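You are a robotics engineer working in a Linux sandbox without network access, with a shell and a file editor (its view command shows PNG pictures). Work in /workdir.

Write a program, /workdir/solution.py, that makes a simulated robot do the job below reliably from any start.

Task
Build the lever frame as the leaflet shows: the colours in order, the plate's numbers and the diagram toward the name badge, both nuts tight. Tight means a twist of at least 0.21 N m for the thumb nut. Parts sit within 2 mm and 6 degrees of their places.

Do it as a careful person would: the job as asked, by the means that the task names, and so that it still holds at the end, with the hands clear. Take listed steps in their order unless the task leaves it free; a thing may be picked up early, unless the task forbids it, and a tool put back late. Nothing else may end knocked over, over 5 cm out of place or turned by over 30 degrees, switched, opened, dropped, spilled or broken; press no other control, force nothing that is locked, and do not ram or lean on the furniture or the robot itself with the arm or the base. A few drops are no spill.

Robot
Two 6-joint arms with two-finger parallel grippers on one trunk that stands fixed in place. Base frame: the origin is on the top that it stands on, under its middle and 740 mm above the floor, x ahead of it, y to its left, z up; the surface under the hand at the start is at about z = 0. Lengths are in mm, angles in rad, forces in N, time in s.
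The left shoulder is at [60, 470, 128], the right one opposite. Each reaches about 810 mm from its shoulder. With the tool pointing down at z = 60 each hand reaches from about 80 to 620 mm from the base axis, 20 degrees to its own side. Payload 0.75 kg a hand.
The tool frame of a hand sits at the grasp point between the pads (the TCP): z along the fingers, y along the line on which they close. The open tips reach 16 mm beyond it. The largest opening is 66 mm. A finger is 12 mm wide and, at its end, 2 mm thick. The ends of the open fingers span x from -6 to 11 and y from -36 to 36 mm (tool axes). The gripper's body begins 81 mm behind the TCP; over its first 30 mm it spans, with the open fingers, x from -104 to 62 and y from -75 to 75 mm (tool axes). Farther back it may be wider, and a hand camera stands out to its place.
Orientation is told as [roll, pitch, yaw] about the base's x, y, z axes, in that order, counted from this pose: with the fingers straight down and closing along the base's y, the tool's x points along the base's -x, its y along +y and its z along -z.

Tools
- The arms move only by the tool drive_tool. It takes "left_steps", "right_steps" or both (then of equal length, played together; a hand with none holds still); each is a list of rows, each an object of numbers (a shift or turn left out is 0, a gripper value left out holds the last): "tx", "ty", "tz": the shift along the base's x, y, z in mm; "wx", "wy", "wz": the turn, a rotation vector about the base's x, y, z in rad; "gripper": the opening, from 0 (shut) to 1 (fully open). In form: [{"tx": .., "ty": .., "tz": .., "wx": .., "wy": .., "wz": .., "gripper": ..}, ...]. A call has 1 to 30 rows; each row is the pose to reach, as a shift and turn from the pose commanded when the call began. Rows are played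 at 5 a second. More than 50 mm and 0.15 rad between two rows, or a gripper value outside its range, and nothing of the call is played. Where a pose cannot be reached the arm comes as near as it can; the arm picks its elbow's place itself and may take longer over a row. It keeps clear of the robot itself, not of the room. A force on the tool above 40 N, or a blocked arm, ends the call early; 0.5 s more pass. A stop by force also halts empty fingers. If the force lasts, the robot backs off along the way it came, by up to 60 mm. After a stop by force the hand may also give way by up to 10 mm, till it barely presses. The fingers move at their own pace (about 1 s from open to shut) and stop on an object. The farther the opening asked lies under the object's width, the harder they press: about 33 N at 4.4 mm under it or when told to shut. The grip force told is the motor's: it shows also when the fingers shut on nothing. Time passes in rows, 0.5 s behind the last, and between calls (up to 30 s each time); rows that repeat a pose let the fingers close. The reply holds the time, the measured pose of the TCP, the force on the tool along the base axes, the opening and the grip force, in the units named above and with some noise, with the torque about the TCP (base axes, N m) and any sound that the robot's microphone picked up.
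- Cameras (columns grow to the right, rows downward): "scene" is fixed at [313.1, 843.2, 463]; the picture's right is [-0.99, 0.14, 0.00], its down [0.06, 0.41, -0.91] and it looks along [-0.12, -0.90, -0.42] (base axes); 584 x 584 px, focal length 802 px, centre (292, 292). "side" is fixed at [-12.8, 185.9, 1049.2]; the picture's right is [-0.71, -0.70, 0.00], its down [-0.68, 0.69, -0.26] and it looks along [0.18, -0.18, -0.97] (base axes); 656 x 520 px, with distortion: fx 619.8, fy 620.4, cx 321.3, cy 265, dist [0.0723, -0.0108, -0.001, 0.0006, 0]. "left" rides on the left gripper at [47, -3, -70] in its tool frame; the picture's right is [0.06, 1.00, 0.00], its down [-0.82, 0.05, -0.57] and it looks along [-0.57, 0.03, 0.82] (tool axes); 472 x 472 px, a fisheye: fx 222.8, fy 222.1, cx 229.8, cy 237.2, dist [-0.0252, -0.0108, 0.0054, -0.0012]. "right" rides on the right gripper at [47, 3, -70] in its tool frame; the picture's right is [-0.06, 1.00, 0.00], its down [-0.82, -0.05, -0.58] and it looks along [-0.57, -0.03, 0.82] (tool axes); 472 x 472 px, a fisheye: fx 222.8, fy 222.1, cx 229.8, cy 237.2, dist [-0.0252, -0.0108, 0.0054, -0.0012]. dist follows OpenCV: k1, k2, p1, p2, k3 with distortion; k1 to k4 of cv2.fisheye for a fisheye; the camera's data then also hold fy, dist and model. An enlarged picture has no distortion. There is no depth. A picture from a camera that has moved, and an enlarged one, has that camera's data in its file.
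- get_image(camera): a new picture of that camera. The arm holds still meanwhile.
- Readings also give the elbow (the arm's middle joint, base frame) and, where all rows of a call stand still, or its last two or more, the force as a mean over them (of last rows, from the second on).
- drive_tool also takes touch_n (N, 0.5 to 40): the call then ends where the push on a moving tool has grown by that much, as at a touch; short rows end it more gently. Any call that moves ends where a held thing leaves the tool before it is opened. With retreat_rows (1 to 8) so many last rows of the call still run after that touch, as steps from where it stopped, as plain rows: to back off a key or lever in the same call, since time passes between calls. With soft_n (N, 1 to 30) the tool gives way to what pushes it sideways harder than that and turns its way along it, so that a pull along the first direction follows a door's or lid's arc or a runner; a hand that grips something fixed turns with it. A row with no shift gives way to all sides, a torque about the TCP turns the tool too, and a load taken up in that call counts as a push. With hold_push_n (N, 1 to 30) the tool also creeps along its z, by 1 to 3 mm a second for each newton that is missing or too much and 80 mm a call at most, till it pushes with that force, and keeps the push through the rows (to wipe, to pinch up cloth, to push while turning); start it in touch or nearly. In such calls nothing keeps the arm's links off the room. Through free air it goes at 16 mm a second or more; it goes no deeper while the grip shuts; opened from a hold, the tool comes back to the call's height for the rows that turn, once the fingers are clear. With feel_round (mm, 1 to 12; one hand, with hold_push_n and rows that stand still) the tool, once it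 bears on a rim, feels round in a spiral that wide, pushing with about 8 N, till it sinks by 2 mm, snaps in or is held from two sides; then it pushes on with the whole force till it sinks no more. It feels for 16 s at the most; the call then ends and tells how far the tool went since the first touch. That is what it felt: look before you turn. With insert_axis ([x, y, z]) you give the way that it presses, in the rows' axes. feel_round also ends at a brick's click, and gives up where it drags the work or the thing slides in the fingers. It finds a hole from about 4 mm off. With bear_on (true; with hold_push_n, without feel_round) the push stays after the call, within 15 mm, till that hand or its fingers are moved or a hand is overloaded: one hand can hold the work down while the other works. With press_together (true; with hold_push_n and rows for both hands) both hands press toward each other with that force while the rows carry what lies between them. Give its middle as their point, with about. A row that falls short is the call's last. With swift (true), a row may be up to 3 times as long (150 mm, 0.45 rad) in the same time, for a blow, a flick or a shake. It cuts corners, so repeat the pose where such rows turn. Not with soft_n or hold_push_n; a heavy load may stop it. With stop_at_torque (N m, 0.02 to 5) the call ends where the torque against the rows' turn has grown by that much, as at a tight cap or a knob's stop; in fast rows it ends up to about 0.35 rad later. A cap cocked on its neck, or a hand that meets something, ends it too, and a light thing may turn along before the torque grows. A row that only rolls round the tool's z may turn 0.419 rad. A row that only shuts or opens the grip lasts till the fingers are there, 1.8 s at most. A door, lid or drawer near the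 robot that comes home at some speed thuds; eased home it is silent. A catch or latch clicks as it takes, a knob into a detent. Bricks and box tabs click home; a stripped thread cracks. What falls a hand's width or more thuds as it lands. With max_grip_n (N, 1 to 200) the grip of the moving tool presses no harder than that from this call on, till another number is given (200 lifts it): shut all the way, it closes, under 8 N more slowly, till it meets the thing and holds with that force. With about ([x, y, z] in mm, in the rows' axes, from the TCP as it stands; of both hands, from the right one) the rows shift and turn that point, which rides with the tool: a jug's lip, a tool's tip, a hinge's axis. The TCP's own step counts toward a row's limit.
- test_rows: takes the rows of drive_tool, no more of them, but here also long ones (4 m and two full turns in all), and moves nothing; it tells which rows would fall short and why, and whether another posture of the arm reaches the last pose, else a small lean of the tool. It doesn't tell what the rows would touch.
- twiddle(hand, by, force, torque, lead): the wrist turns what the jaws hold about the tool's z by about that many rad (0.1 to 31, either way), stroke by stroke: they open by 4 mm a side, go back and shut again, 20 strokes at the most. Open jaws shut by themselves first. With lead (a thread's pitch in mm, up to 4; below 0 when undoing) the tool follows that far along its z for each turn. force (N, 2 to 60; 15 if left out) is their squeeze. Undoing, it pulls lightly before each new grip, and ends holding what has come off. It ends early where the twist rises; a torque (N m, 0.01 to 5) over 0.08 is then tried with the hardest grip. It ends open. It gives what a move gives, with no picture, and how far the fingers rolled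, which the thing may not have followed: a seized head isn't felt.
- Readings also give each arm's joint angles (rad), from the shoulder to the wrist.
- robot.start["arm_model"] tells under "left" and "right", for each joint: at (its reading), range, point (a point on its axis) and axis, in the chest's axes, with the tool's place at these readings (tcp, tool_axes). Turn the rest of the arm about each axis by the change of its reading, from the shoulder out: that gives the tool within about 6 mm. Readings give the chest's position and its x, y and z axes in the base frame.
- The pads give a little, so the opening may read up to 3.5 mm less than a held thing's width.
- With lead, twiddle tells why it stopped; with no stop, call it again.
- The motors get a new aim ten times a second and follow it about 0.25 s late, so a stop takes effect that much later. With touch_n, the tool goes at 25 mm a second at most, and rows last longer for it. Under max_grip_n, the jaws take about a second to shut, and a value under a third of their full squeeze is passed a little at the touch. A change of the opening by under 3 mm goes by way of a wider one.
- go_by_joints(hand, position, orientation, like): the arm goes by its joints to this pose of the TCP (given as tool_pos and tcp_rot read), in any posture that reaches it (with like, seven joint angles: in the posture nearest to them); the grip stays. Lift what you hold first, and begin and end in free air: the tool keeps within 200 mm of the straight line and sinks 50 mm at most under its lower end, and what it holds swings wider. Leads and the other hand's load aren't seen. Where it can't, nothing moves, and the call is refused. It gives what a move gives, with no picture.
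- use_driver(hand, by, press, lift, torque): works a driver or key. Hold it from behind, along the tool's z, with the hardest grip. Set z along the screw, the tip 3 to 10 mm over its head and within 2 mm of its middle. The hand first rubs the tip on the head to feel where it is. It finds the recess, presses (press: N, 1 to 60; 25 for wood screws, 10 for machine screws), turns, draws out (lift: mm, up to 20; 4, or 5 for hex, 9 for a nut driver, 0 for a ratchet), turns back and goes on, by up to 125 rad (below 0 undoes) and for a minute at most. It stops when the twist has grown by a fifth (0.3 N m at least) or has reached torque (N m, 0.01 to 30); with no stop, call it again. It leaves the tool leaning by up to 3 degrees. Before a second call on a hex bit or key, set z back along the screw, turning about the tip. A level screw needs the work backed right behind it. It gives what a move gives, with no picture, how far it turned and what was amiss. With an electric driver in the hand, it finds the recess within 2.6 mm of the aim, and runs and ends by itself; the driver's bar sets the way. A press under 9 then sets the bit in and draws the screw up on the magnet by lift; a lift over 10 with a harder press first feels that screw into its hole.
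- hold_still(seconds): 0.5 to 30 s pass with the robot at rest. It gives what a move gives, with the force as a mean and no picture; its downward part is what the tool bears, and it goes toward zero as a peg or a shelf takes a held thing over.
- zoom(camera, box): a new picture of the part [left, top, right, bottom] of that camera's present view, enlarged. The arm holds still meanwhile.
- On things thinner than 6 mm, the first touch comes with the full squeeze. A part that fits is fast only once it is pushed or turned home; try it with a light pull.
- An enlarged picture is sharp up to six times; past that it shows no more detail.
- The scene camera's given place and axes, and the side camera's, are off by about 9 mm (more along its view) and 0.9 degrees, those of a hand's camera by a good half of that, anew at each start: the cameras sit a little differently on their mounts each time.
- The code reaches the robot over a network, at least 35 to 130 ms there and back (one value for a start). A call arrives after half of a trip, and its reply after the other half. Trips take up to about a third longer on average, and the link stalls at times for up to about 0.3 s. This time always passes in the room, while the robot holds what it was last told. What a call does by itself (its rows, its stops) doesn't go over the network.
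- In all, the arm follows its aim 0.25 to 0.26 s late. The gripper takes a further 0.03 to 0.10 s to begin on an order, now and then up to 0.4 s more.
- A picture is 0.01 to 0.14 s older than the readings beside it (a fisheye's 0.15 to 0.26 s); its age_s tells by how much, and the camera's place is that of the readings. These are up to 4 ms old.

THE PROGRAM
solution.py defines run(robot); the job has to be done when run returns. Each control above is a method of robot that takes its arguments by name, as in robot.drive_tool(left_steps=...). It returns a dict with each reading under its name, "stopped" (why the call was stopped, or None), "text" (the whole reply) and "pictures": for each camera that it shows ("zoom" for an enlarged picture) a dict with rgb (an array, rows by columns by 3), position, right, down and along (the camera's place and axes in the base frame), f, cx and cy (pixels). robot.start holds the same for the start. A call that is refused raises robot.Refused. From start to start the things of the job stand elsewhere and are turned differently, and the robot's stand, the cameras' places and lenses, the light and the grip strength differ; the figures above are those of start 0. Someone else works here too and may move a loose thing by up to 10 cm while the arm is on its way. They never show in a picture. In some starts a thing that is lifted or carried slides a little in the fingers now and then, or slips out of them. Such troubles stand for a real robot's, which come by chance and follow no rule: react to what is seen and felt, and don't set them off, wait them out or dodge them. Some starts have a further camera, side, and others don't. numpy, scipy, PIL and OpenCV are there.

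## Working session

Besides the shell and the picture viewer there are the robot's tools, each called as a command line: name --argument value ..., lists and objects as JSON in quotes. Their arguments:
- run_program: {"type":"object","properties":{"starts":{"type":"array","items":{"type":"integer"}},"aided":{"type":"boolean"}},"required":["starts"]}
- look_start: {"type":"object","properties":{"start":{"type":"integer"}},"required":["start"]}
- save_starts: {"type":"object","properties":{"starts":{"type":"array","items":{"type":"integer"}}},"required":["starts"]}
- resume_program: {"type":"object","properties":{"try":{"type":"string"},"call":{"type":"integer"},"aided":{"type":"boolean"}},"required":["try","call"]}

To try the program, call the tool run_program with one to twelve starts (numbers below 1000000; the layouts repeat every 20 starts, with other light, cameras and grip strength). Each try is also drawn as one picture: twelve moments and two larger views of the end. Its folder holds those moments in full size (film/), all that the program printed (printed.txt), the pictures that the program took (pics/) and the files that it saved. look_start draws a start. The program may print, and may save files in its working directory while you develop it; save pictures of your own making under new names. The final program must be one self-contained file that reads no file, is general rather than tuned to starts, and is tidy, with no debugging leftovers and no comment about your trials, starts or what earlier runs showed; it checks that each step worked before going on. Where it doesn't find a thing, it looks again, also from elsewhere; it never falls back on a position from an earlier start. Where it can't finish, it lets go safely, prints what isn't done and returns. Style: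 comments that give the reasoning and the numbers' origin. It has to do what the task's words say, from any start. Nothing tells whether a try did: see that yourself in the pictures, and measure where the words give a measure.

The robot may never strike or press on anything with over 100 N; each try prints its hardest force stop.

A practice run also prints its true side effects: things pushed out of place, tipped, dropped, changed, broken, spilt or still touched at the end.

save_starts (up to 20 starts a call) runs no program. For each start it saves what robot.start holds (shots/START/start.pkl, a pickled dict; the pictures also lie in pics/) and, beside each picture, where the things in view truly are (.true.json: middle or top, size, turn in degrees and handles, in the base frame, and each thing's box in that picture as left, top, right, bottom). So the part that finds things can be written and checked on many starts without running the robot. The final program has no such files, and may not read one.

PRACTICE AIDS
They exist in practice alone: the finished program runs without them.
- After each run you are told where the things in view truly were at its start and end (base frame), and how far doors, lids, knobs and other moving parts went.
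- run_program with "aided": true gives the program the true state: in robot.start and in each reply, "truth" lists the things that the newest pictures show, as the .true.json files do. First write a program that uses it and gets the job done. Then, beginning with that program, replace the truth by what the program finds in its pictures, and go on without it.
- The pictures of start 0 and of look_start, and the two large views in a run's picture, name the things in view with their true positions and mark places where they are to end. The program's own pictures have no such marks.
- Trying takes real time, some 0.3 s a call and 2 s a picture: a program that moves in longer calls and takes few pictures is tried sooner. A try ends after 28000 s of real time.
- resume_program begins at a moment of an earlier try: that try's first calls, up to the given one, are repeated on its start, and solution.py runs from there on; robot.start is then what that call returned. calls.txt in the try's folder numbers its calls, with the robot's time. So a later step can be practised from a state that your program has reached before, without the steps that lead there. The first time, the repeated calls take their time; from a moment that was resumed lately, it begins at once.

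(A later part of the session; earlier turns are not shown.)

```bash
cd /workdir && sed -n 383,390p src/p1_geom.py; sed -n 1,72p src/p2_vision.py; cat src/p3_arm.py
```

```text
BASE, LEVER, PILLAR = base_shape(), lever_shape(), pillar_shape()
PLATE, NUT, DIAGRAM = plate_shape(), nut_shape(), diagram_shape()
LEAFLET, TRUNK = leaflet_shape(), trunk_shape()
ROUND_SHAPES = (PILLAR, NUT)
NOTHING = np.zeros((0, 6, 4))


# ----------------------------------------------------------------------------------------------
# Seeing: a shape is laid over a picture and moved till its edges lie on the picture's edges
# ----------------------------------------------------------------------------------------------

DIRECTIONS = 8          # edges are sorted by their direction, in steps of 22.5 degrees
FAINTEST_EDGE = 5.0     # grey levels per pixel; the cameras' grain stays under it once smoothed


def bent(lens, angle):
    """OpenCV's fisheye model: how far from the middle, in focal lengths, a ray at this angle shows."""
    return angle * np.polyval([*lens["dist"][::-1], 1], angle ** 2)


def lens_pixels(lens, points):
    """Column and row of points given in camera axes."""
    centre = np.array([lens["cx"], lens["cy"]])
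    if lens.get("model") != "fisheye":
        return points[..., :2] / np.maximum(points[..., 2:], 1e-3) * lens["f"] + centre
    out = np.hypot(points[..., :1], points[..., 1:2])
    scale = bent(lens, np.arctan2(out, points[..., 2:])) / np.maximum(out, 1e-9)
    return points[..., :2] * scale * [lens["f"], lens["fy"]] + centre


class View:
    """One picture, the camera's pose, and the solids (the fingers) that are in its way."""

    def __init__(self, picture, camera, blockers=NOTHING):
        self.lens, self.camera, self.blockers = picture, camera, blockers
        self.image = cv2.GaussianBlur(picture["rgb"].astype(np.float32), (0, 0), 0.7)
        self.size = np.array(self.image.shape[1::-1])

    def shades(self):
        """The logarithms of each pixel's red, green and blue, as a share of the colour of the
        picture's lighter part, which is mostly table."""
        light = self.image.sum(2)
        low, high = np.percentile(light, (70, 92))
        return np.log(self.image / np.median(self.image[(light >= low) & (light <= high)], 0) + 0.06)

    def pixels(self, points):
        return lens_pixels(self.lens, apply(inverse(self.camera), points))

    def shows(self, points, pixels):
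        inside = ((pixels > 4) & (pixels < self.size - 5)).all(-1)
        if self.lens.get("model") == "fisheye":
            inside &= np.linalg.norm(pixels - self.size / 2, axis=-1) < self.size[0] / 2 - 10
        return inside & ((points - self.camera[:3, 3]) @ self.camera[:3, 2] > 5)

    def colours(self, pixels):
        where = pixels.astype(np.float32).reshape(-1, *pixels.shape[-2:])
        found = cv2.remap(self.image, where, None, cv2.INTER_CUBIC, borderMode=cv2.BORDER_REPLICATE)
        return found.reshape(*pixels.shape[:-1], 3)

    def covered(self, solids, height):
        """The pixels of a whole view that are outside the lens, or on solids that stand over height."""
        ticks = np.arange(2, self.size[0], 4)
        out = np.stack(np.meshgrid(ticks - self.lens["cx"], ticks - self.lens["cy"]), 2).reshape(-1, 2)
        radius, angles = np.linalg.norm(out, axis=1), np.linspace(0, 1.5, 50)
        angle = np.interp(radius / self.lens["f"], bent(self.lens, angles), angles)
        rays = np.c_[unit(out) * np.sin(angle)[:, None], np.cos(angle)] @ self.camera[:3, :3].T
        eye = self.camera[:3, 3]
        ends = eye + rays * (height - eye[2]) / np.minimum(rays[:, 2:], -0.3)
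        covered = np.any([hidden(eye, ends, solid[None]) for solid in solids], 0)
        covered |= radius > self.size[0] / 2 - 10
        return covered.reshape(len(ticks), -1).repeat(4, 0).repeat(4, 1)

    def distances(self):
        """For each direction, how far each pixel lies from the nearest edge that runs that way."""
        gx = cv2.Sobel(self.image, cv2.CV_32F, 1, 0)
        gy = cv2.Sobel(self.image, cv2.CV_32F, 0, 1)

# ----------------------------------------------------------------------------------------------
# An arm: its readings are some degrees off and its joints stick, and this layer hides both
# ----------------------------------------------------------------------------------------------

JOINTS = [0, 1, 3, 4, 5, 6]     # the readings list seven joints, but the third never moves
WIDEST = 66.0                   # the gripper's largest opening
TIPS = 16.0                     # how far the fingertips reach beyond the TCP
STRAIGHT = 0.2                  # the elbow's angle at the longest reach
FOLDED = 2.45                   # with the elbow bent further, the hand may meet its own upper arm
POINTING_DOWN = np.diag([-1.0, 1.0, -1.0, 1.0])
# In tool axes: the description's figures, with the decimals that the cameras' data give.
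CAMERA_PLACES = {"left": (47.25, -2.85, -70), "right": (47.25, 2.85, -70)}
# A joint stays this far (rad) behind its aim, whichever way it goes: measured by going to and fro.
# The shoulder's lag, and its droop under the arm's weight, grow with the reach; these are for 400 mm.
FRICTION_LAG = np.array([2.5, 11.5, 5.5, 1.5, 2.0, 1.0]) / 1000
DROOP = np.array([0, -35, 0, 0, 0, 0]) / 1000
# Roughly the mm that the fingertips go for one rad of each joint.
LEVERAGE = np.array([500, 500, 350, 190, 190, 50])


class Trouble(Exception):
    """A step did not work; the message says what was seen or felt."""


class Lost(Trouble):
    """A thing was not found, though the hands looked all over the table."""


def hand_at(x, y, z, yaw=0.0):
    """Fingers down; at yaw 0 they close along y and the camera is on the robot's side."""
    return standing(x, y, z, yaw) @ POINTING_DOWN


def roll_of(tool):
    """How far the hand is turned about the vertical, whatever its lean."""
    m = tool @ POINTING_DOWN
    return np.arctan2(m[1, 0] - m[0, 1], m[0, 0] + m[1, 1])


def line(a, b, pace, turn=0.11):
    """Hand poses from a (left out) to b, pace mm and turn rad apart at the most.

    The wrist's roll has an end, so the hand never turns through the yaw of 180 degrees."""
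    rolls = roll_of(a), roll_of(b)
    a, b = (moved(m, (0, 0, 0, 0, 0, -roll)) for m, roll in zip((a, b), rolls))
    step, roll = difference(b, a), rolls[1] - rolls[0]
    angle = np.hypot(roll, np.linalg.norm(step[3:]))
    count = int(np.ceil(max(np.linalg.norm(step[:3]) / pace, angle / turn, 1)))
    return [moved(moved(a, step * t), (0, 0, 0, 0, 0, rolls[0] + roll * t))
            for t in np.arange(1, count + 1) / count]


def camera_of(picture):
    return from_axes(picture["right"], picture["down"], picture["along"], picture["position"])


class Arm:
    """All poses that go in and out are true ones, as far as offsets and mount are known."""

    def __init__(self, robot, side):
        self.robot, self.side = robot, side
        model, chest = robot.start["arm_model"][side], np.array(robot.start["chest position"])
        self.home = np.array(model["at"])[JOINTS]
        self.points = np.array(model["point"])[JOINTS] + chest
        self.axes = unit(np.array(model["axis"])[JOINTS])
        self.limits = np.array(model["range"])[JOINTS]
        self.home_tool = from_axes(*model["tool_axes"], model["tcp"] + chest)
        self.offsets = np.zeros(6)      # true joint angles less read ones
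        self.joints = self.home         # as read
        self.bias = np.zeros(3)
        reply = robot.hold_still(seconds=0.5)
        self.note(reply)
        self.lens = robot.get_image(camera=side)["pictures"][side]
        self.mount = self.told_mount = inverse(self.read) @ camera_of(self.lens)    # in tool axes
        # The hand's position is read with a steady error of a mm or so, but the camera's is not.
        self.bias = self.read[:3, :3] @ (CAMERA_PLACES[side] - self.told_mount[:3, 3])
        self.told_mount[:3, 3] = CAMERA_PLACES[side]
        self.note(reply)
        # The pose last commanded: the hand starts out told to point straight down, and sags from it.
        self.aim = hand_at(*self.read[:3, 3])
        if np.linalg.norm(difference(self.aim, self.read)) > 0.05:
            self.aim = self.read
        self.heading = np.zeros(6)      # the way each joint went last
        self.sag, self.drag = np.zeros(6), np.zeros(6)      # what is learned beyond droop and lag
        self.sag = self.solve(self.aim, self.joints) - self.joints - self.lead(self.joints)
        self.usual_sag = self.sag
        self.goal = self.joints         # where the last move was to end

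    def forward(self, joints):
        """The tool's pose at these joint angles, and how it changes with each of them."""
        m, axes, points = np.eye(4), [], []
        for axis, point, angle in zip(self.axes, self.points, joints - self.home):
            axes.append(m[:3, :3] @ axis)
            points.append(apply(m, point))
            m = m @ pose(point, axis * angle) @ pose(-point)
        m = m @ self.home_tool
        return m, np.vstack([np.cross(axes, m[:3, 3] - points).T, np.transpose(axes)])

    def solve(self, target, joints):
        for _ in range(40):
            m, rates = self.forward(joints)
            step = np.linalg.lstsq(rates, difference(target, m), rcond=None)[0]
            size = np.abs(step).max()
            joints = joints + step * min(1, 0.3 / max(size, 1e-9))
            if size < 1e-4:
                return joints
        raise Trouble(f"the {self.side} arm cannot reach {np.round(target[:3, 3])}")

    def posture(self, target, margin):
        """The joint angles for this pose in the usual posture, if they keep margin from their ends.

        A straight elbow or wrist cannot move the hand every way, so that counts as an end."""
        joints = self.home
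        try:
            for step in line(self.home_tool, target, 400, 0.8):
                joints = self.solve(step, joints)
        except Trouble:
            return None
        joints = joints - self.offsets
        spare = np.r_[joints - self.limits[:, 0], self.limits[:, 1] - joints,
                      (joints[2] - STRAIGHT) / 3.5, (joints[4] - 0.15) / 3]
        return joints if spare.min() > margin and abs(joints[3]) < 1.7 - margin else None

    def reaches(self, target):
        """Whether the hand gets there, with room for small corrections. Near a roll of half a turn,
        one of those would send it round the other way."""
        joints = self.posture(target, 0.1)
        if joints is None or abs(roll_of(target)) > 2.8:
            return False
        if joints[2] < FOLDED:
            return True
        aim = self.forward(joints + self.lead(joints))[0]
        rows = [self.row(raised(aim, z)) for z in (100, -10)]          # 10 mm lower, to be sure
        return "short" not in self.robot.test_rows(**{self.side + "_steps": rows})["text"]

    def row(self, aim):
        return dict(zip(("tx", "ty", "tz", "wx", "wy", "wz"), difference(aim, self.aim).tolist()))

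    def follow(self, read, joints):
        """The pose is told more finely than the joint angles, so it corrects them where it can."""
        self.read, self.joints = read, joints
        with contextlib.suppress(Trouble):
            self.joints = self.solve(read, joints)

    def note(self, reply):
        roll, pitch, yaw = reply[self.side + "_tcp_rot"]
        read = (standing(*(reply[self.side + "_tool_pos"] - self.bias), yaw)
                @ pose(turn=(0, pitch, 0)) @ pose(turn=(roll, 0, 0)) @ POINTING_DOWN)
        self.follow(read, np.array(reply[self.side + "_joint angles"])[JOINTS])
        self.gap = reply[self.side + "_finger_gap"]
        self.torque = reply[self.side + "_ft_torque"][2]       # about the vertical

    @property
    def pose(self):
        return self.forward(self.joints + self.offsets)[0]

    def lead(self, joints):
        """How far each joint's aim must lie from these angles for it to come to rest on them."""
        reach = np.linalg.norm((apply(self.forward(joints)[0], (0, 0, -110)) - self.points[1])[:2]) / 400
        lag = FRICTION_LAG * [1, reach, 1, 1, 1, 1] + self.drag
        return self.sag + DROOP * reach + lag * self.heading

    def play(self, aims, grip=None, squeeze=200):
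        """Sets the fingers' opening, then sends the aims; a step too long for one row takes several."""
        path = [self.aim]
        for aim in aims:
            path += line(path[-1], aim, 48, 0.14)
        path = path[grip is None:]              # a first row that stands still waits for the fingers
        while path:
            some, path, options = path[:30], path[30:], {}
            rows = [self.row(aim) for aim in some]
            if grip is not None:
                rows[0]["gripper"], options["max_grip_n"] = min(grip / WIDEST, 1.0), squeeze
            reply = self.robot.drive_tool(**{self.side + "_steps": rows}, **options)
            gap = self.gap if grip is None else 0
            self.note(reply)
            self.aim, grip = some[-1], None
            behind = difference(self.aim, self.read)
            if reply["stopped"] or np.linalg.norm(behind[:3]) > 45 or np.linalg.norm(behind[3:]) > 0.25:
                self.lose_aim()
                raise Trouble(f"the {self.side} arm: {reply['stopped'] or 'it fell short'}")
            if self.gap < gap - 3:
                raise Trouble(f"the {self.side} hand's load has turned or slipped")

    def lose_aim(self):
        """After the robot has moved by itself its aim is not known; it lies near the reading."""
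        self.aim, self.goal = self.read, self.joints
        self.heading = np.zeros(6)
        self.sag = self.usual_sag = self.sag - self.lead(self.joints)

    def move(self, *targets, pace=35, grip=None, touching=False, rest=1):
        """Straight lines through the targets, at pace mm a row.

        Each joint's aim leads by its friction lag. What lag is left at the end is learned, unless
        the hand is touching something: then it is the push (about 1 N a mm)."""
        joints, aims = (self.goal if touching else self.joints), []
        here = self.forward(joints + self.offsets)[0]
        for target in targets:
            steps = line(here, target, pace)
            for step in steps:
                before = joints
                joints = self.solve(step, joints + self.offsets) - self.offsets
                going = np.abs(joints - before) * LEVERAGE * len(steps) > 0.25
                self.heading = np.where(going, np.sign(joints - before), self.heading)
                aims.append(self.forward(joints + self.lead(joints))[0])
            if pace > 15 and target is not targets[-1]:
                aims.append(aims[-1])           # at speed the arm would cut the corner
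            here = target
        self.goal = joints
        self.play(aims + aims[-1:] * rest, grip)
        if touching:
            return
        missed = self.goal - self.joints        # part of it is chance, so only part is made up for
        if pace > 10:
            self.sag, self.drag = self.sag + 0.5 * missed, 0.5 * self.drag
        else:
            self.sag = self.sag + 0.4 * missed
            self.drag = np.clip(self.drag + 0.4 * missed * self.heading, -FRICTION_LAG, FRICTION_LAG)
        # No joint sags by 1 degree more than usual: that much is an error in the aim as noted here.
        excess = self.sag - np.clip(self.sag, self.usual_sag - 0.017, self.usual_sag + 0.017)
        if excess.any():
            self.sag = self.sag - excess
            self.aim = self.forward(self.solve(self.aim, self.joints) - excess)[0]

    def settle(self, target, within=0.7, point=(0, 0, TIPS), height=1.5, turn=0.015, tries=8):
        """Corrects till this point of the tool is where target puts it: sideways, and in height."""
        for _ in range(tries):
            tool, rates = self.forward(self.joints + self.offsets)
            off = apply(target, point) - apply(tool, point)
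            if np.abs(difference(target, tool)[3:]).max() > turn:
                self.move(target, pace=10)
            elif np.linalg.norm(off[:2]) > within or abs(off[2]) > height:
                # The wrist joints only move in jumps, so the big joints take up the rest; and the
                # shoulder, which jumps too, is left alone if the others keep the height well enough.
                rates = rates[:3, :3] + np.cross(rates[3:, :3].T, tool[:3, :3] @ point).T
                change = np.zeros(6)
                change[[0, 2]] = np.linalg.lstsq(rates[:2, [0, 2]], off[:2], rcond=None)[0]
                if abs(off[2] - rates[2] @ change[:3]) > 0.8 * height:
                    change[:3] = np.linalg.solve(rates, off)
                self.move(self.forward(self.joints + self.offsets + change)[0], pace=10)
            else:
                return

    def twist(self, target, grip=None, squeeze=200):
        """Turns the hand on the spot, with no lead for friction: gripping again and again shakes
        the joints loose, and they would creep by all of the lead."""
        self.heading, aims = np.zeros(6), []
        for step in line(self.forward(self.goal + self.offsets)[0], target, 5, 0.135):
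            self.goal = self.solve(step, self.goal + self.offsets) - self.offsets
            aims.append(self.forward(self.goal + self.lead(self.goal))[0])
        self.play(aims, grip, squeeze)

    def grip(self, opening):
        """Opens or shuts the fingers where they are."""
        self.play([self.aim], opening)

    def look(self, points=None):
        """A view from the hand's camera: the whole picture, or enlarged to hold these points."""
        if points is None:
            picture = self.robot.get_image(camera=self.side)["pictures"][self.side]
        else:
            pixels = lens_pixels(self.lens, apply(inverse(self.pose @ self.mount), points))
            size = self.lens["rgb"].shape[0]
            low = np.clip(pixels.min(0) - 4, 0, size - 40)
            high = np.clip(pixels.max(0) + 4, low + 40, size)
            box = [int(edge) for edge in (*low, *high)]
            picture = self.robot.zoom(camera=self.side, box=box)["pictures"]["zoom"]
        # The arm may creep after a move; the camera's data say where it has got to.
        self.follow(camera_of(picture) @ inverse(self.told_mount), self.joints)
        tool = self.pose
        return View(picture, tool @ self.mount, fingers_shape(self.gap).solids_at(tool))


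def corners(place, x, y, z):
    return apply(place, [(a, b, c) for a in x for b in y for c in z])


def calibrate(arms, fingers, sightings):
    """Finds each arm's joint offsets and camera mount, and the base's pose, from what they saw.

    fingers: for each arm, its fingers' fit in camera axes. sightings: (arm, its joints, the base's
    fit in camera axes). Returns the base's pose and each sighting's misfit, in sigmas."""
    # What to expect of the offsets (rad) and of the mount (mm, rad), from the robot's description.
    spread = np.tile([0.03, 0.01, 0.01, 0.05, 0.05, 0.05, 5, 5, 7, 0.007, 0.007, 0.007], len(arms))
    arm, joints, seen = sightings[0]
    first = arm.forward(joints + arm.offsets)[0] @ arm.mount @ seen.pose

    def take(x):
        for arm, own in zip(arms, (x[3:] * spread).reshape(-1, 12)):
            arm.offsets, arm.mount = own[:6], moved(arm.told_mount, own[6:])
        return standing(first[0, 3] + x[0], first[1, 3] + x[1], 0, yaw_of(first) + x[2] / 100)

    def misfit(seen, expected):
        # Beyond the picture's own error, the arm bends and the model errs by 0.3 mm and 0.1 degree.
        doubt = np.linalg.inv(seen.information + 1e-3 * np.eye(6)) + np.diag([0.3] * 3 + [0.0017] * 3) ** 2
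        error = difference(inverse(seen.pose) @ expected, np.eye(4))
        return np.linalg.solve(np.linalg.cholesky(doubt), error)

    def misfits(x):
        base = take(x)
        of_base = [misfit(seen, inverse(arm.forward(joints + arm.offsets)[0] @ arm.mount) @ base)
                   for arm, joints, seen in sightings]
        of_fingers = [misfit(seen, inverse(arm.mount)) for arm, seen in zip(arms, fingers)]
        return np.concatenate(of_base + of_fingers + [x[3:]])

    best = least_squares(misfits, np.zeros(3 + len(spread)), x_scale="jac", ftol=1e-4)
    return take(best.x), np.linalg.norm(best.fun[:6 * len(sightings)].reshape(-1, 6), axis=1)
```

```bash
cd /workdir && cat src/p4_bench.py; sed -n 1,200p src/p5_watch.py
```

```text
# ----------------------------------------------------------------------------------------------
# The bench: where the things are, and the ways between them
# ----------------------------------------------------------------------------------------------

QUARTER = np.pi / 2


class Part:
    def __init__(self, name, shape, place):
        self.name, self.shape = name, shape
        self.carrier, self.local = None, place  # the hand or base it goes with, and its pose there
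        self.fell = False                       # if so, it may lie any way round
        self.width = 0.0                        # the fingers' gap when they took it

    @property
    def pose(self):
        return self.carrier.pose @ self.local if self.carrier else self.local

    @pose.setter
    def pose(self, place):
        self.local = inverse(self.carrier.pose) @ place if self.carrier else place

    def goes_with(self, carrier):
        place, self.carrier = self.pose, carrier
        self.pose = place


def heights(shape, place):
    return apply(place, shape.hull)[:, 2]


def headroom(tool):
    """How far the hand's body is over the table. Beyond the bare strip in front of the robot, only
    the fingers may go down among the boards' pegs and rims, which are 14 mm high."""
    hull = hand_shape(WIDEST).hull
    body = apply(tool, hull[hull[:, 2] < -40])
    return (body[:, 2] - 14 * (body[:, 0] > 160)).min()


class Bench:
    def __init__(self, robot):
        self.robot = robot
        self.arms = self.left, self.right = Arm(robot, "left"), Arm(robot, "right")
        self.known = []                         # the parts that have been seen, and not missed since

    def other(self, arm):
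        return self.right if arm is self.left else self.left

    def load(self, arm):
        return next((part for part in self.known if part.carrier is arm), None)

    def blockers(self, but=None):
        solids = [part.shape.solids_at(part.pose) for part in self.known if part is not but]
        return np.concatenate([NOTHING] + solids)

    def room(self, arm, tool, gap, but=()):
        """How far the hand at this pose, and what it holds, stay from everything but these things."""
        shape, load = hand_shape(round(gap)), self.load(arm)
        bodies = [(shape, tool)] + ([(load.shape, tool @ load.local)] if load else [])
        others = [(part.shape, part.pose) for part in self.known if part not in (load, *but)]
        others += [(LEAFLET, np.eye(4)), (TRUNK, np.eye(4))]
        others += [(hand_shape(WIDEST), hand.read) for hand in self.arms if hand not in (arm, *but)]
        gaps = [clearance(*body, *other) for body in bodies for other in others]
        return min(gaps + [headroom(tool)] + [heights(*body).min() for body in bodies[1:]])

    def in_the_clear(self, arm, tool, gap):
        """This pose, raised if need be till the hand and its load are out from among the levers."""
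        above = (raised(tool, height) for height in range(0, 150, 10))
        return next((place for place in above if self.room(arm, place, gap) > 7), tool)

    def way(self, arm, target, gap, margin):
        """The corners of the shortest way there that keeps margin off all things, if there is one."""
        start = arm.pose
        ends = [(end[:3, 3], self.room(arm, end, gap)) for end in (start, target)]

        @functools.cache
        def passes(i, j):
            poses, k = line(spots[i], spots[j], 5, 0.04), 0
            while k < len(poses):
                # Near its ends the way cannot be freer than they are.
                need = min(margin, *(room - 3 + 0.1 * np.linalg.norm(poses[k][:3, 3] - end)
                                     for end, room in ends))
                spare = self.room(arm, poses[k], gap) - need
                if spare < 0:
                    return False
                k += 1 + int(spare / 10)
            return all(arm.posture(place, 0.04) is not None for place in poses[5:-1:6])

        # Ways lead over things, or along the free strip between the work and the robot.
        aside = 130 if arm is self.left else -130
        spots = [start, target]
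        upright = [hand_at(*end[:3, 3], roll_of(end)) for end in spots if end[2, 2] > -0.94]
        for end in spots + upright:
            rises = [0] + [z - end[2, 3] for z in range(80, 290, 34) if z > end[2, 3] + 10]
            spots += [pose((x, y, z)) @ end for x, y in ((0, 0), (-80, 0), (-80, aside), (0, aside))
                      for z in rises if (x or y or z) and (not x or end[0, 3] + x > 140)]
        places = np.array([spot[:3, 3] for spot in spots])
        costs = np.linalg.norm(places[:, None] - places, axis=2) + 60      # corners take time too
        reaches = functools.cache(lambda i: i < 2 or arm.reaches(spots[i]))
        while True:
            before = dijkstra(costs, indices=0, return_predecessors=True)[1]
            if before[1] < 0:
                return None
            way = [1]
            while way[0]:
                way.insert(0, before[way[0]])
            for i, j in zip(way, way[1:]):
                if not reaches(j):
                    costs[:, j] = np.inf
                    break
                if not passes(i, j):
                    costs[i, j] = np.inf
                    break
            else:
                return [spots[i] for i in way[1:]]

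    def travel(self, arm, target, grip=None):
        """At full pace the hand strays up to 10 mm from its line; through a narrow gap it goes slowly."""
        for margin, pace in ((15, 35), (6, 12)):
            way = self.way(arm, target, max(arm.gap, grip or 0), margin)
            if way:
                return arm.move(*way, pace=pace, grip=grip, rest=2)
        raise Trouble(f"the {arm.side} hand finds no free way")

    def park(self, arm):
        """High over the board on its own side, the hand is out of the other one's way."""
        place = hand_at(290, 310 if arm is self.left else -310, 225)
        if np.linalg.norm(difference(place, arm.pose)[:3]) > 40:
            self.travel(arm, place)

    def back_off(self, arm):
        """Straight up is the way out of every socket and stud, and over whatever has fallen."""
        here = arm.pose
        upright = hand_at(*here[:3, 3], np.clip(roll_of(here), -2, 2))
        for tool, rise in itertools.product((here, upright), np.arange(205 - here[2, 3], 10, -20)):
            if arm.reaches(raised(tool, rise)):
                return arm.move(raised(tool, rise), pace=10)

# ----------------------------------------------------------------------------------------------
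# Finding the parts, and keeping an eye on them
# ----------------------------------------------------------------------------------------------

PAD_X = 3.7                     # the middle of the fingertips, in tool axes
# The leaflet's levers 1 to 6, and their paint's red, green and blue as a share of the table's.
PAINTS = {"yellow": (0.98, 0.79, 0.20), "red": (0.80, 0.25, 0.22), "blue": (0.33, 0.42, 0.70),
          "black": (0.29, 0.29, 0.30), "brown": (0.52, 0.36, 0.25), "white": (1.00, 1.00, 1.00)}
# Steel, brass and green paint: the ranges of their shades' red less green and blue less green.
TINTS = {PILLAR: ((-0.12, 0.13), (-0.16, 0.2)), NUT: ((0.05, 0.5), (-1.7, -0.5)),
         PLATE: ((-0.5, -0.06), (-0.25, 0.15)), DIAGRAM: ((-9, 9), (-9, 9))}
# How a fallen part may lie: its tilt in degrees, and the height of its lowest point. 10 mm will do
# for the table, a board or the base's slab; the others are the pillars', studs' and levers' tops.
LIES = {LEVER: [(0, 10), (25, 10), (65, 5), (90, 10), (115, 5)],
        PILLAR: [(0, 10), (45, 10), (90, 10), (90, 32)],
        NUT: [(0, 10), (45, 10), (90, 10), (135, 10), (180, 10), (0, 60), (180, 60)],
        PLATE: [(0, 10), (20, 10), (55, 10), (90, 10), (160, 10), (180, 10), (0, 60), (20, 60), (0, 139)],
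        DIAGRAM: [(0, 10), (45, 10), (90, 10)]}
# Where a hand looks from: mm from the middle of what it looks at, and its yaw. The fingers hide a
# third of the view, and another third each time.
LOOKOUTS = [(25, 0, 0), (-30, 0, 0), (0, 45, -1.1), (0, -45, 1.1), (75, 0, 0)]


def level(place, z):
    return standing(place[0, 3], place[1, 3], z, yaw_of(place))


def at_rest(view, shape, seen, z, within):
    """A pose as seen, less the picture's errors if that leaves it upright, or at height z as well.

    One picture tells the distance worst, so the shape gets to that height along the line of sight."""
    if tilt_of(seen) > min(0.07, 2 / np.abs(shape.hull[:, :2]).max()):
        return seen
    middle = apply(seen, shape.middle)
    sight, rise = middle - view.camera[:3, 3], z - seen[2, 3]
    if abs(rise) < within:
        middle = middle + sight * rise / min(sight[2], -0.5 * np.linalg.norm(sight))
    return standing(*middle, yaw_of(seen)) @ pose(-shape.middle)


def surroundings(points, place, margin=8):
    """A box round a part's points. Enlarged more than this, rounded edges are too broad to find."""
    low, high = points.min(0), points.max(0)
    x, y = ((min(low[i], -16) - margin, max(high[i], 16) + margin) for i in (0, 1))
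    return corners(place, x, y, (low[2], high[2]))


def size_of(shape):
    return np.ptp(shape.hull, axis=0).max() / 2


def doubt(shape, sideways, height, tilt):
    """The spread for a fit. Its ends being off tells a shape's yaw; a pillar shows no yaw at all."""
    yaw = {PILLAR: 0.001, NUT: 0.12}.get(shape, 0.4 * sideways / np.abs(shape.hull[:, :2]).max())
    return np.array([sideways, sideways, height, tilt, tilt, yaw])


def unlike(part, shades):
    """How far these shades (see View) are from a part's own colour; under 1 they can be it."""
    if part.shape is LEVER:
        off = shades - np.log(np.add(PAINTS[part.name.split()[0]], 0.06))
        # Shadows change brightness more than hue. The two nearest paints are 0.47 apart.
        return np.linalg.norm(off - 0.7 * off.mean(-1, keepdims=True), axis=-1) / 0.23
    low, high = np.transpose(TINTS[part.shape])
    return (np.abs(2 * (shades[..., ::2] - shades[..., 1:2]) - low - high) / (high - low)).max(-1)


def shade_at(view, spots, blockers):
    """The median shade of those of the spots that show; NaN if they are few."""
    solids, pixels = np.concatenate([blockers, view.blockers]), view.pixels(spots)
    shown = view.shows(spots, pixels) & ~hidden(view.camera[:3, 3], spots, solids)
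    columns, rows = pixels[shown].round().astype(int).T
    return np.median(view.shades[rows, columns], 0) if len(rows) >= 12 else np.full(3, np.nan)


def looks_like(view, part, place, blockers):
    """Whether the part's own colour shows there. By its edges, an empty rim could be a pillar."""
    if part.shape is LEVER:                     # its bare handle hides some of the paint
        blockers = np.concatenate([LEVER.solids_at(place)[2:], blockers])
    return unlike(part, shade_at(view, apply(place, part.shape.core), blockers)) < 1


def ways_to_lie(shape):
    """Poses in which a shape may come to rest after a fall, with its painted middle over the origin."""
    rests = []
    for tilt, floor in LIES[shape]:
        for side in range(1 if shape in ROUND_SHAPES or tilt % 180 == 0 else 4):
            rest = pose(turn=(0, np.radians(tilt), 0)) @ standing(0, 0, 0, side * QUARTER)
            z = heights(shape, rest)
            if np.ptp(z) < 170:                 # nothing is higher for it to lean on
                rests.append(pose((*-apply(rest, shape.core.mean(0))[:2], floor - z.min())) @ rest)
    return rests


class Watch(Bench):
    def __init__(self, robot):
        super().__init__(robot)
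        # Till a part is seen, its pose only says where to begin looking: the base is in front of
        # the robot, the levers' board on the left and the fittings' board on the right.
        left, right = (standing(x, y, BOARD_TOP, -QUARTER) for x, y in ((265, 320), (225, -285)))
        self.base = Part("base", BASE, standing(280, 45, 0, -QUARTER))
        self.levers = [Part(f"{paint} lever", LEVER, left) for paint in PAINTS]
        self.pillars = [Part("pillar", PILLAR, right) for _ in range(2)]
        self.nuts = [Part("nut", NUT, right) for _ in range(2)]
        self.plate, self.diagram = Part("plate", PLATE, right), Part("diagram", DIAGRAM, right)
        self.parts = self.levers + self.pillars + self.nuts + [self.plate, self.diagram]

    def look(self, arm, points=None):
        view, other = arm.look(points), self.other(arm)
        hand = hand_shape(round(other.gap)).solids_at(other.pose)
        view.blockers = np.concatenate([view.blockers, hand])
        return view

    def base_in(self, view):
        """The base's best fit in a view from above, wherever it stands within 110 mm."""
        yaws = yaw_of(self.base.pose) + np.radians(np.arange(-30, 31, 5))
        rests = [standing(0, 0, z) for z in (-12, 12)]      # an arm not yet calibrated errs as much
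        guesses = distinct(Search(view, BASE, NOTHING).anywhere(rests, yaws, self.base.pose[:2, 3], 110), BASE, 4)
        fits = [fit([view], BASE, guess, [6, 6, 12, 0.06, 0.06, 0.03], starts=2) for guess in guesses]
        return max(fits, key=lambda seen: seen.count, default=Fit(self.base.pose))

    def survey(self):
        """Calibrates both arms on the base, which each of them looks at from four sides or more."""
        fingers, sightings = [], []
        for arm in self.arms:
            self.park(arm)
            shape = fingers_shape(arm.gap)
            shape.solids = NOTHING
            view = View(arm.look().lens, arm.told_mount)
            seen = fit([view], shape, np.eye(4), [5, 4, 7, 0.008, 0.008, 0.008])
            seen.pose = inverse(arm.told_mount) @ seen.pose
            arm.mount = inverse(seen.pose)
            fingers.append(seen)
        for arm, side in zip(self.arms, (1, -1)):
            own = []
            for x, y, z, yaw in ((300, 130, 210, 0), (270, 70, 150, -1.57), (290, 0, 150, 0),
                                 (220, 40, 180, 0.79), (240, 90, 200, -0.6), (310, 30, 200, 0.4)):
                if len(own) < 4:
                    arm.move(hand_at(x, 20 + side * y, z, side * yaw), rest=2)
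                    view = arm.look()
                    seen = self.base_in(view)
                    seen.pose = inverse(view.camera) @ seen.pose
                    if seen.support > 0.7:
                        own.append((arm, arm.joints, seen))
            self.park(arm)
            if len(own) < 3:
                raise Trouble(f"the {arm.side} hand does not see the base")
            sightings += own
        self.base.pose, misfits = calibrate(self.arms, fingers, sightings)
        say('survey', np.round(misfits.max(), 1), [round(float(f.support), 2) for f in fingers + [s[2] for s in sightings]], np.round(xyzw(self.base.pose), 1))
        if misfits.max() > 6:                   # a false sighting; true ones stay within 3 sigmas
            del sightings[misfits.argmax()]
            self.base.pose, misfits = calibrate(self.arms, fingers, sightings)
        if misfits.max() > 6:
            raise Trouble("the views of the base disagree")
        self.known.append(self.base)

    def lookouts(self, middle):
        """Takes an empty hand to one place after another over this spot, and then all over the
        table, and yields it and the middle of what it sees. At 205 mm it passes over everything."""
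        elsewhere = [np.array([x, y]) for x in (170, 350) for y in range(-400, 401, 160)]
        elsewhere.sort(key=lambda spot: np.linalg.norm(spot - middle))
        tours = [(middle, lookout) for lookout in LOOKOUTS] + [(spot, LOOKOUTS[0]) for spot in elsewhere]
        for spot, (x, y, yaw) in tours:
            tool = hand_at(max(spot[0] + x, 190), spot[1] + y, 205, yaw)
            for arm in self.arms[::1 if spot[1] > 0 else -1]:
                if not self.load(arm) and arm.reaches(tool):
                    self.park(self.other(arm))
                    if self.room(arm, tool, WIDEST) > 10:
                        self.travel(arm, tool, WIDEST)
                        yield arm, spot
                        break

    def vacant(self, shape, place):
        """Whether a shape could be there: not in the room of a known thing, and not in mid-air."""
        on_base = np.abs(apply(inverse(self.base.pose) @ place, shape.hull))[:, :2] < BASE.hull.max(0)[:2]
        if heights(shape, place).min() > PLATE_REST + 8 and not on_base.all(1).any():
            return False
        core = apply(place, 0.8 * shape.hull + 0.2 * shape.middle)
        solids = np.concatenate([self.blockers(), LEAFLET.solids, TRUNK.solids])
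        return (solids[..., :3] @ core.T + solids[..., 3:] < 0).all(1).any(0).mean() < 0.1

    def which(self, view, parts, place, fallen=False):
        """The one of these parts, all of one shape, that this pose in the view can be."""
        parts = [part for part in parts if part not in self.known]
        if parts and (fallen or parts[0].shape is LEVER):
            blockers = self.blockers()
            parts = [part for part in parts if looks_like(view, part, place, blockers)]
        return parts[0] if parts and self.vacant(parts[0].shape, place) else None

    def guesses(self, view, middle, parts, fallen):
        """Likely poses in a whole view of these parts, all of one shape."""
        shape, blockers = parts[0].shape, np.concatenate([self.blockers(), LEAFLET.solids])
        step = 5 if shape in (PLATE, DIAGRAM) else 10
        if fallen:
            search = Search(view, shape, blockers, np.min([unlike(part, view.shades) for part in parts], 0))
            places = search.anywhere(ways_to_lie(shape), np.radians(np.arange(0, 360, step)), middle, 175)
            places = distinct(places, shape, 30) + [part.pose for part in parts]
            places = [place for _, place in sorted(map(search.any_way, places), key=lambda pair: pair[0])]
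```

```bash
cd /workdir && sed -n 200,400p src/p5_watch.py
```

```text
            places = [place for _, place in sorted(map(search.any_way, places), key=lambda pair: pair[0])]
        else:
            rests = [standing(0, 0, PLATE_REST if shape is PLATE else BOARD_TOP)]
            places = Search(view, shape, blockers).anywhere(rests, np.radians(np.arange(-130, -49, step)), middle, 175)
        return distinct(places, shape, 8 + 2 * len(parts), lambda place: self.which(view, parts, place, fallen))

    def spot(self, arm, view, middle, parts, fallen):
        """Poses of these parts, all of one shape, that are guessed in the whole view and borne out
        by an enlarged one; the best come first."""
        shape, blockers = parts[0].shape, self.blockers()
        spread = doubt(shape, 3, 3, min(0.1, 6 / size_of(shape)) if fallen else 0.005)
        fits = [fit([view], shape, guess, spread, blockers, shape.middle, starts=2)
                for guess in self.guesses(view, middle, parts, fallen)]
        tried, proved = [], []
        for guess in sorted(fits, key=lambda guess: -guess.score):
            if (guess.support > 0.45 and len(tried) < len(parts) + (4 if fallen else 2)
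                    and all(apart(guess.pose, other, shape) for other in tried)
                    and self.which(view, parts, guess.pose, fallen)):
                tried.append(guess.pose)
                close = self.look(arm, surroundings(shape.hull, guess.pose))
                seen = fit([close], shape, guess.pose, spread * [0.6, 0.6, 1, 1, 1, 1], blockers, shape.middle)
                say('   spot', parts[0].name.split()[-1], int(fallen), round(guess.support, 2), round(guess.count), '->', round(seen.support, 2), round(seen.weakest, 2), round(seen.count), np.round(xyzw(seen.pose)))
                # Along the rim of a board or of a sheet, a shape's edges fit one way only.
                if seen.weakest > 0.42 and seen.count > 30:
                    proved.append(seen)
        return [seen.pose for seen in sorted(proved, key=lambda seen: -seen.support)]

    def examine(self, shape, place):
        """One picture tells badly how high a fallen part lies, how it leans and which way round it
        is; four from different sides tell it well. Returns its pose, or None if they don't show it."""
        pivot, blockers = shape.middle, self.blockers()
        views = [self.look(arm, surroundings(shape.hull, place, max(14, 45 - size_of(shape))))
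                 for arm, _ in itertools.islice(self.lookouts(apply(place, pivot)[:2]), 4)]
        spread, best = doubt(shape, 5, 5, min(0.13, 8 / size_of(shape))), Fit(place)
        turned = pose((0, 0, 2 * pivot[2]), (np.pi, 0, 0)) if shape is NUT else standing(0, 0, 0, np.pi)
        for turn, share in ((np.eye(4), 1), (turned, 1), (np.eye(4), 0.5), (turned, 0.5)):
            joint = fit(views, shape, best.pose @ turn, share * spread, blockers, pivot).pose
            # The camera's poses are half a mm off each, so the edges are counted view by view.
            each = [fit([view], shape, joint, doubt(shape, 0.6, 0.6, 0.004), blockers, pivot, starts=1)
                    for view in views]
            seen = Fit(joint, sum(one.shown for one in each), sum(one.count for one in each))
            say('     examine', round(seen.support, 2), round(seen.score), np.round(xyzw(seen.pose)), round(np.degrees(tilt_of(seen.pose))))
            if seen.score > best.score and heights(shape, seen.pose).min() > -3.5:
                best = seen
        return at_rest(views[0], shape, best.pose, 0, 0) if best.support > 0.6 else None

    def note(self, view, parts, place):
        part = self.which(view, parts, place)
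        if part:
            say('FOUND', part.name, np.round(xyzw(place), 1))
            part.carrier, part.pose, part.fell = None, place, False
            self.known.append(part)

    def find(self, parts):
        """Looks for parts that lie near each other, till all are found."""
        missing = [part for part in parts if part not in self.known]
        if not missing:
            return
        for k, (arm, middle) in enumerate(self.lookouts(missing[0].pose[:2, 3])):
            view, doubtful = self.look(arm), []
            # The big shapes go first, since they hide others. A part that is not known to have
            # fallen gets two looks as an upright one, before any way of lying counts.
            for fallen, shape in itertools.product((False, True), (DIAGRAM, PLATE, LEVER, PILLAR, NUT)):
                alike = [part for part in missing if part.shape is shape and part not in self.known
                         and (part.fell == fallen or fallen and k >= 2)]
                for place in self.spot(arm, view, middle, alike, fallen) if alike else []:
                    if fallen:
                        doubtful.append((alike, place))
                    else:
                        z = PLATE_REST if shape is PLATE else BOARD_TOP
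                        self.note(view, alike, at_rest(view, shape, place, z, 12))
            for alike, place in doubtful[:4]:
                place = self.examine(alike[0].shape, place) if self.which(view, alike, place) else None
                if place is not None:
                    self.note(view, alike, place)
            missing = [part for part in missing if part not in self.known]
            if not missing:
                return
        raise Lost("not found: " + ", ".join(part.name for part in missing))

    def find_base(self):
        for arm, _ in self.lookouts(self.base.pose[:2, 3]):
            seen = self.base_in(self.look(arm))
            say('BASE', round(seen.support, 2), np.round(xyzw(seen.pose), 1))
            if seen.support > 0.6:
                self.base.pose = level(seen.pose, 0)
                return self.known.append(self.base)
        raise Lost("not found: base")

    def forget(self, part, fell=False):
        part.goes_with(None)
        part.fell = fell or tilt_of(part.pose) > 0.1
        self.known.remove(part)

    def miss(self, part, why):
        self.forget(part)
        raise Trouble(f"the {part.name} {why}")

    def refit(self, views, part, guess, spread, pivot=(0, 0, 0), floor=0):
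        """A part's fit near guess, or five times as far off if it fits clearly better there.

        The rounded edges' highlights look like the part farther away, so it must stay over floor."""
        blockers = self.blockers(part)
        seen = fit(views, part.shape, guess, spread, blockers, pivot)
        if seen.support < 0.85:
            farther = fit(views, part.shape, guess, 5 * np.array(spread), blockers, pivot)
            lowest = heights(part.shape, farther.pose).min()
            if farther.support > seen.support + 0.08 and lowest > floor - 4:
                say('   wide', round(seen.support, 2), round(farther.support, 2))
                return farther
        return seen

    def glance(self, arm, part):
        """A close look at a part that nothing holds. Notes where it is, and returns the fit."""
        close = self.look(arm, surroundings(part.shape.hull, part.pose))
        spread = doubt(part.shape, 2, 1.5, 0.003 if tilt_of(part.pose) < 0.01 else 0.015)
        seen = self.refit([close], part, part.pose, spread)
        say('check', part.name, round(seen.support, 2), np.round(xyzw(inverse(part.pose) @ seen.pose), 1))
        if seen.support > 0.55:
            # From above, the height of a tall thing is seen badly, and hardly matters.
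            within = {LEVER: 4.5, DIAGRAM: 9}.get(part.shape, 2.5)
            part.pose = at_rest(close, part.shape, seen.pose, part.pose[2, 3], within)
        return seen

    def locate_base(self, views, near):
        """Notes where the base is; the fit is to be best near this point."""
        pivot = apply(inverse(self.base.pose), near) * [1, 1, 0]
        seen = self.refit(views, self.base, level(self.base.pose, 0),
                          [1.5, 1.5, 1, 0.003, 0.003, 0.006], pivot)
        say('   base', round(seen.support, 2), round(seen.shown), np.round(xyzw(inverse(self.base.pose) @ seen.pose), 1))
        if seen.shown < 40:                     # the plate can hide nearly all of it
            return
        if seen.support < 0.45:
            self.miss(self.base, "is not where it was")
        self.base.pose = seen.pose

    def sight(self, arm, mark=None, eye=None):
        """Notes how the held part sits in the fingers, and where the base is if mark is a point of it.

        eye: the hand that looks, if it is the other one."""
        part, eye = self.load(arm), eye or arm
        # The part can slide on the pads and swing about the line between them, but hardly otherwise.
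        across = np.abs(part.local[1, :3]) > 0.7
        spread = np.r_[np.where(across, 0.4, 1.0), np.where(across, 0.03, 0.007)]
        if part.shape in ROUND_SHAPES:
            spread[5] = doubt(part.shape, 1, 1, 1)[5]
        pads = apply(inverse(part.local), (PAD_X, 0, TIPS - 3))
        hull = part.shape.hull
        for margin in (8, 35):
            points = surroundings(hull[hull[:, 2] < 40] if eye is arm else hull, part.pose, margin)
            if mark is not None:
                points = np.vstack([points, corners(self.base.pose @ pose(mark), *[span(8)] * 3)])
            close = self.look(eye, points)
            seen = self.refit([close], part, part.pose, spread * (1 + (eye is not arm)), pads)
            say('sight', part.name, round(seen.support, 2), np.round(xyzw(inverse(part.pose) @ seen.pose), 1), arm.gap)
            if seen.support > 0.5:
                part.pose = seen.pose
                if mark is not None:
                    self.locate_base([close, self.look(eye)], part.pose[:3, 3])
                return
        part.fell = True
        raise Trouble(f"the {part.name} is not seen in the fingers")

    def height(self, part, place=None):
        """How high the highest point of a part's foot is on the base."""
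        foot = part.shape.hull * [1, 1, 0]
        return apply(inverse(self.base.pose) @ (part.pose if place is None else place), foot)[:, 2].max()

    def confirm(self, eye, part, seat, within):
        """Looks whether a part that was let go sits at seat on the base. Returns how much higher it is."""
        close = self.look(eye, surroundings(part.shape.hull, self.base.pose @ seat))
        self.locate_base([close, self.look(eye)], part.pose[:3, 3])
        place, spread = self.base.pose @ seat, doubt(part.shape, 0.5, 2, 0)
        spread[3:5] = np.minimum(1 / np.abs(part.shape.hull[:, 1::-1]).max(0), 0.02)
        seen = self.refit([close], part, place, spread, floor=place[2, 3])
        off = apply(inverse(place), seen.pose[:3, 3])
        say('CONFIRM', part.name, round(seen.support, 2), np.round(xyzw(inverse(place) @ seen.pose), 1), round(self.height(part, seen.pose) - seat[2, 3], 1))
        if seen.support < 0.5:
            self.miss(part, "is not seen in its place")
        if self.height(part, seen.pose) > seat[2, 3] + within or np.linalg.norm(off[:2]) > 3:
            part.pose = seen.pose
            raise Trouble(f"the {part.name} does not sit in its place")
        part.carrier, part.local = self.base, seat
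        return off[2]
```

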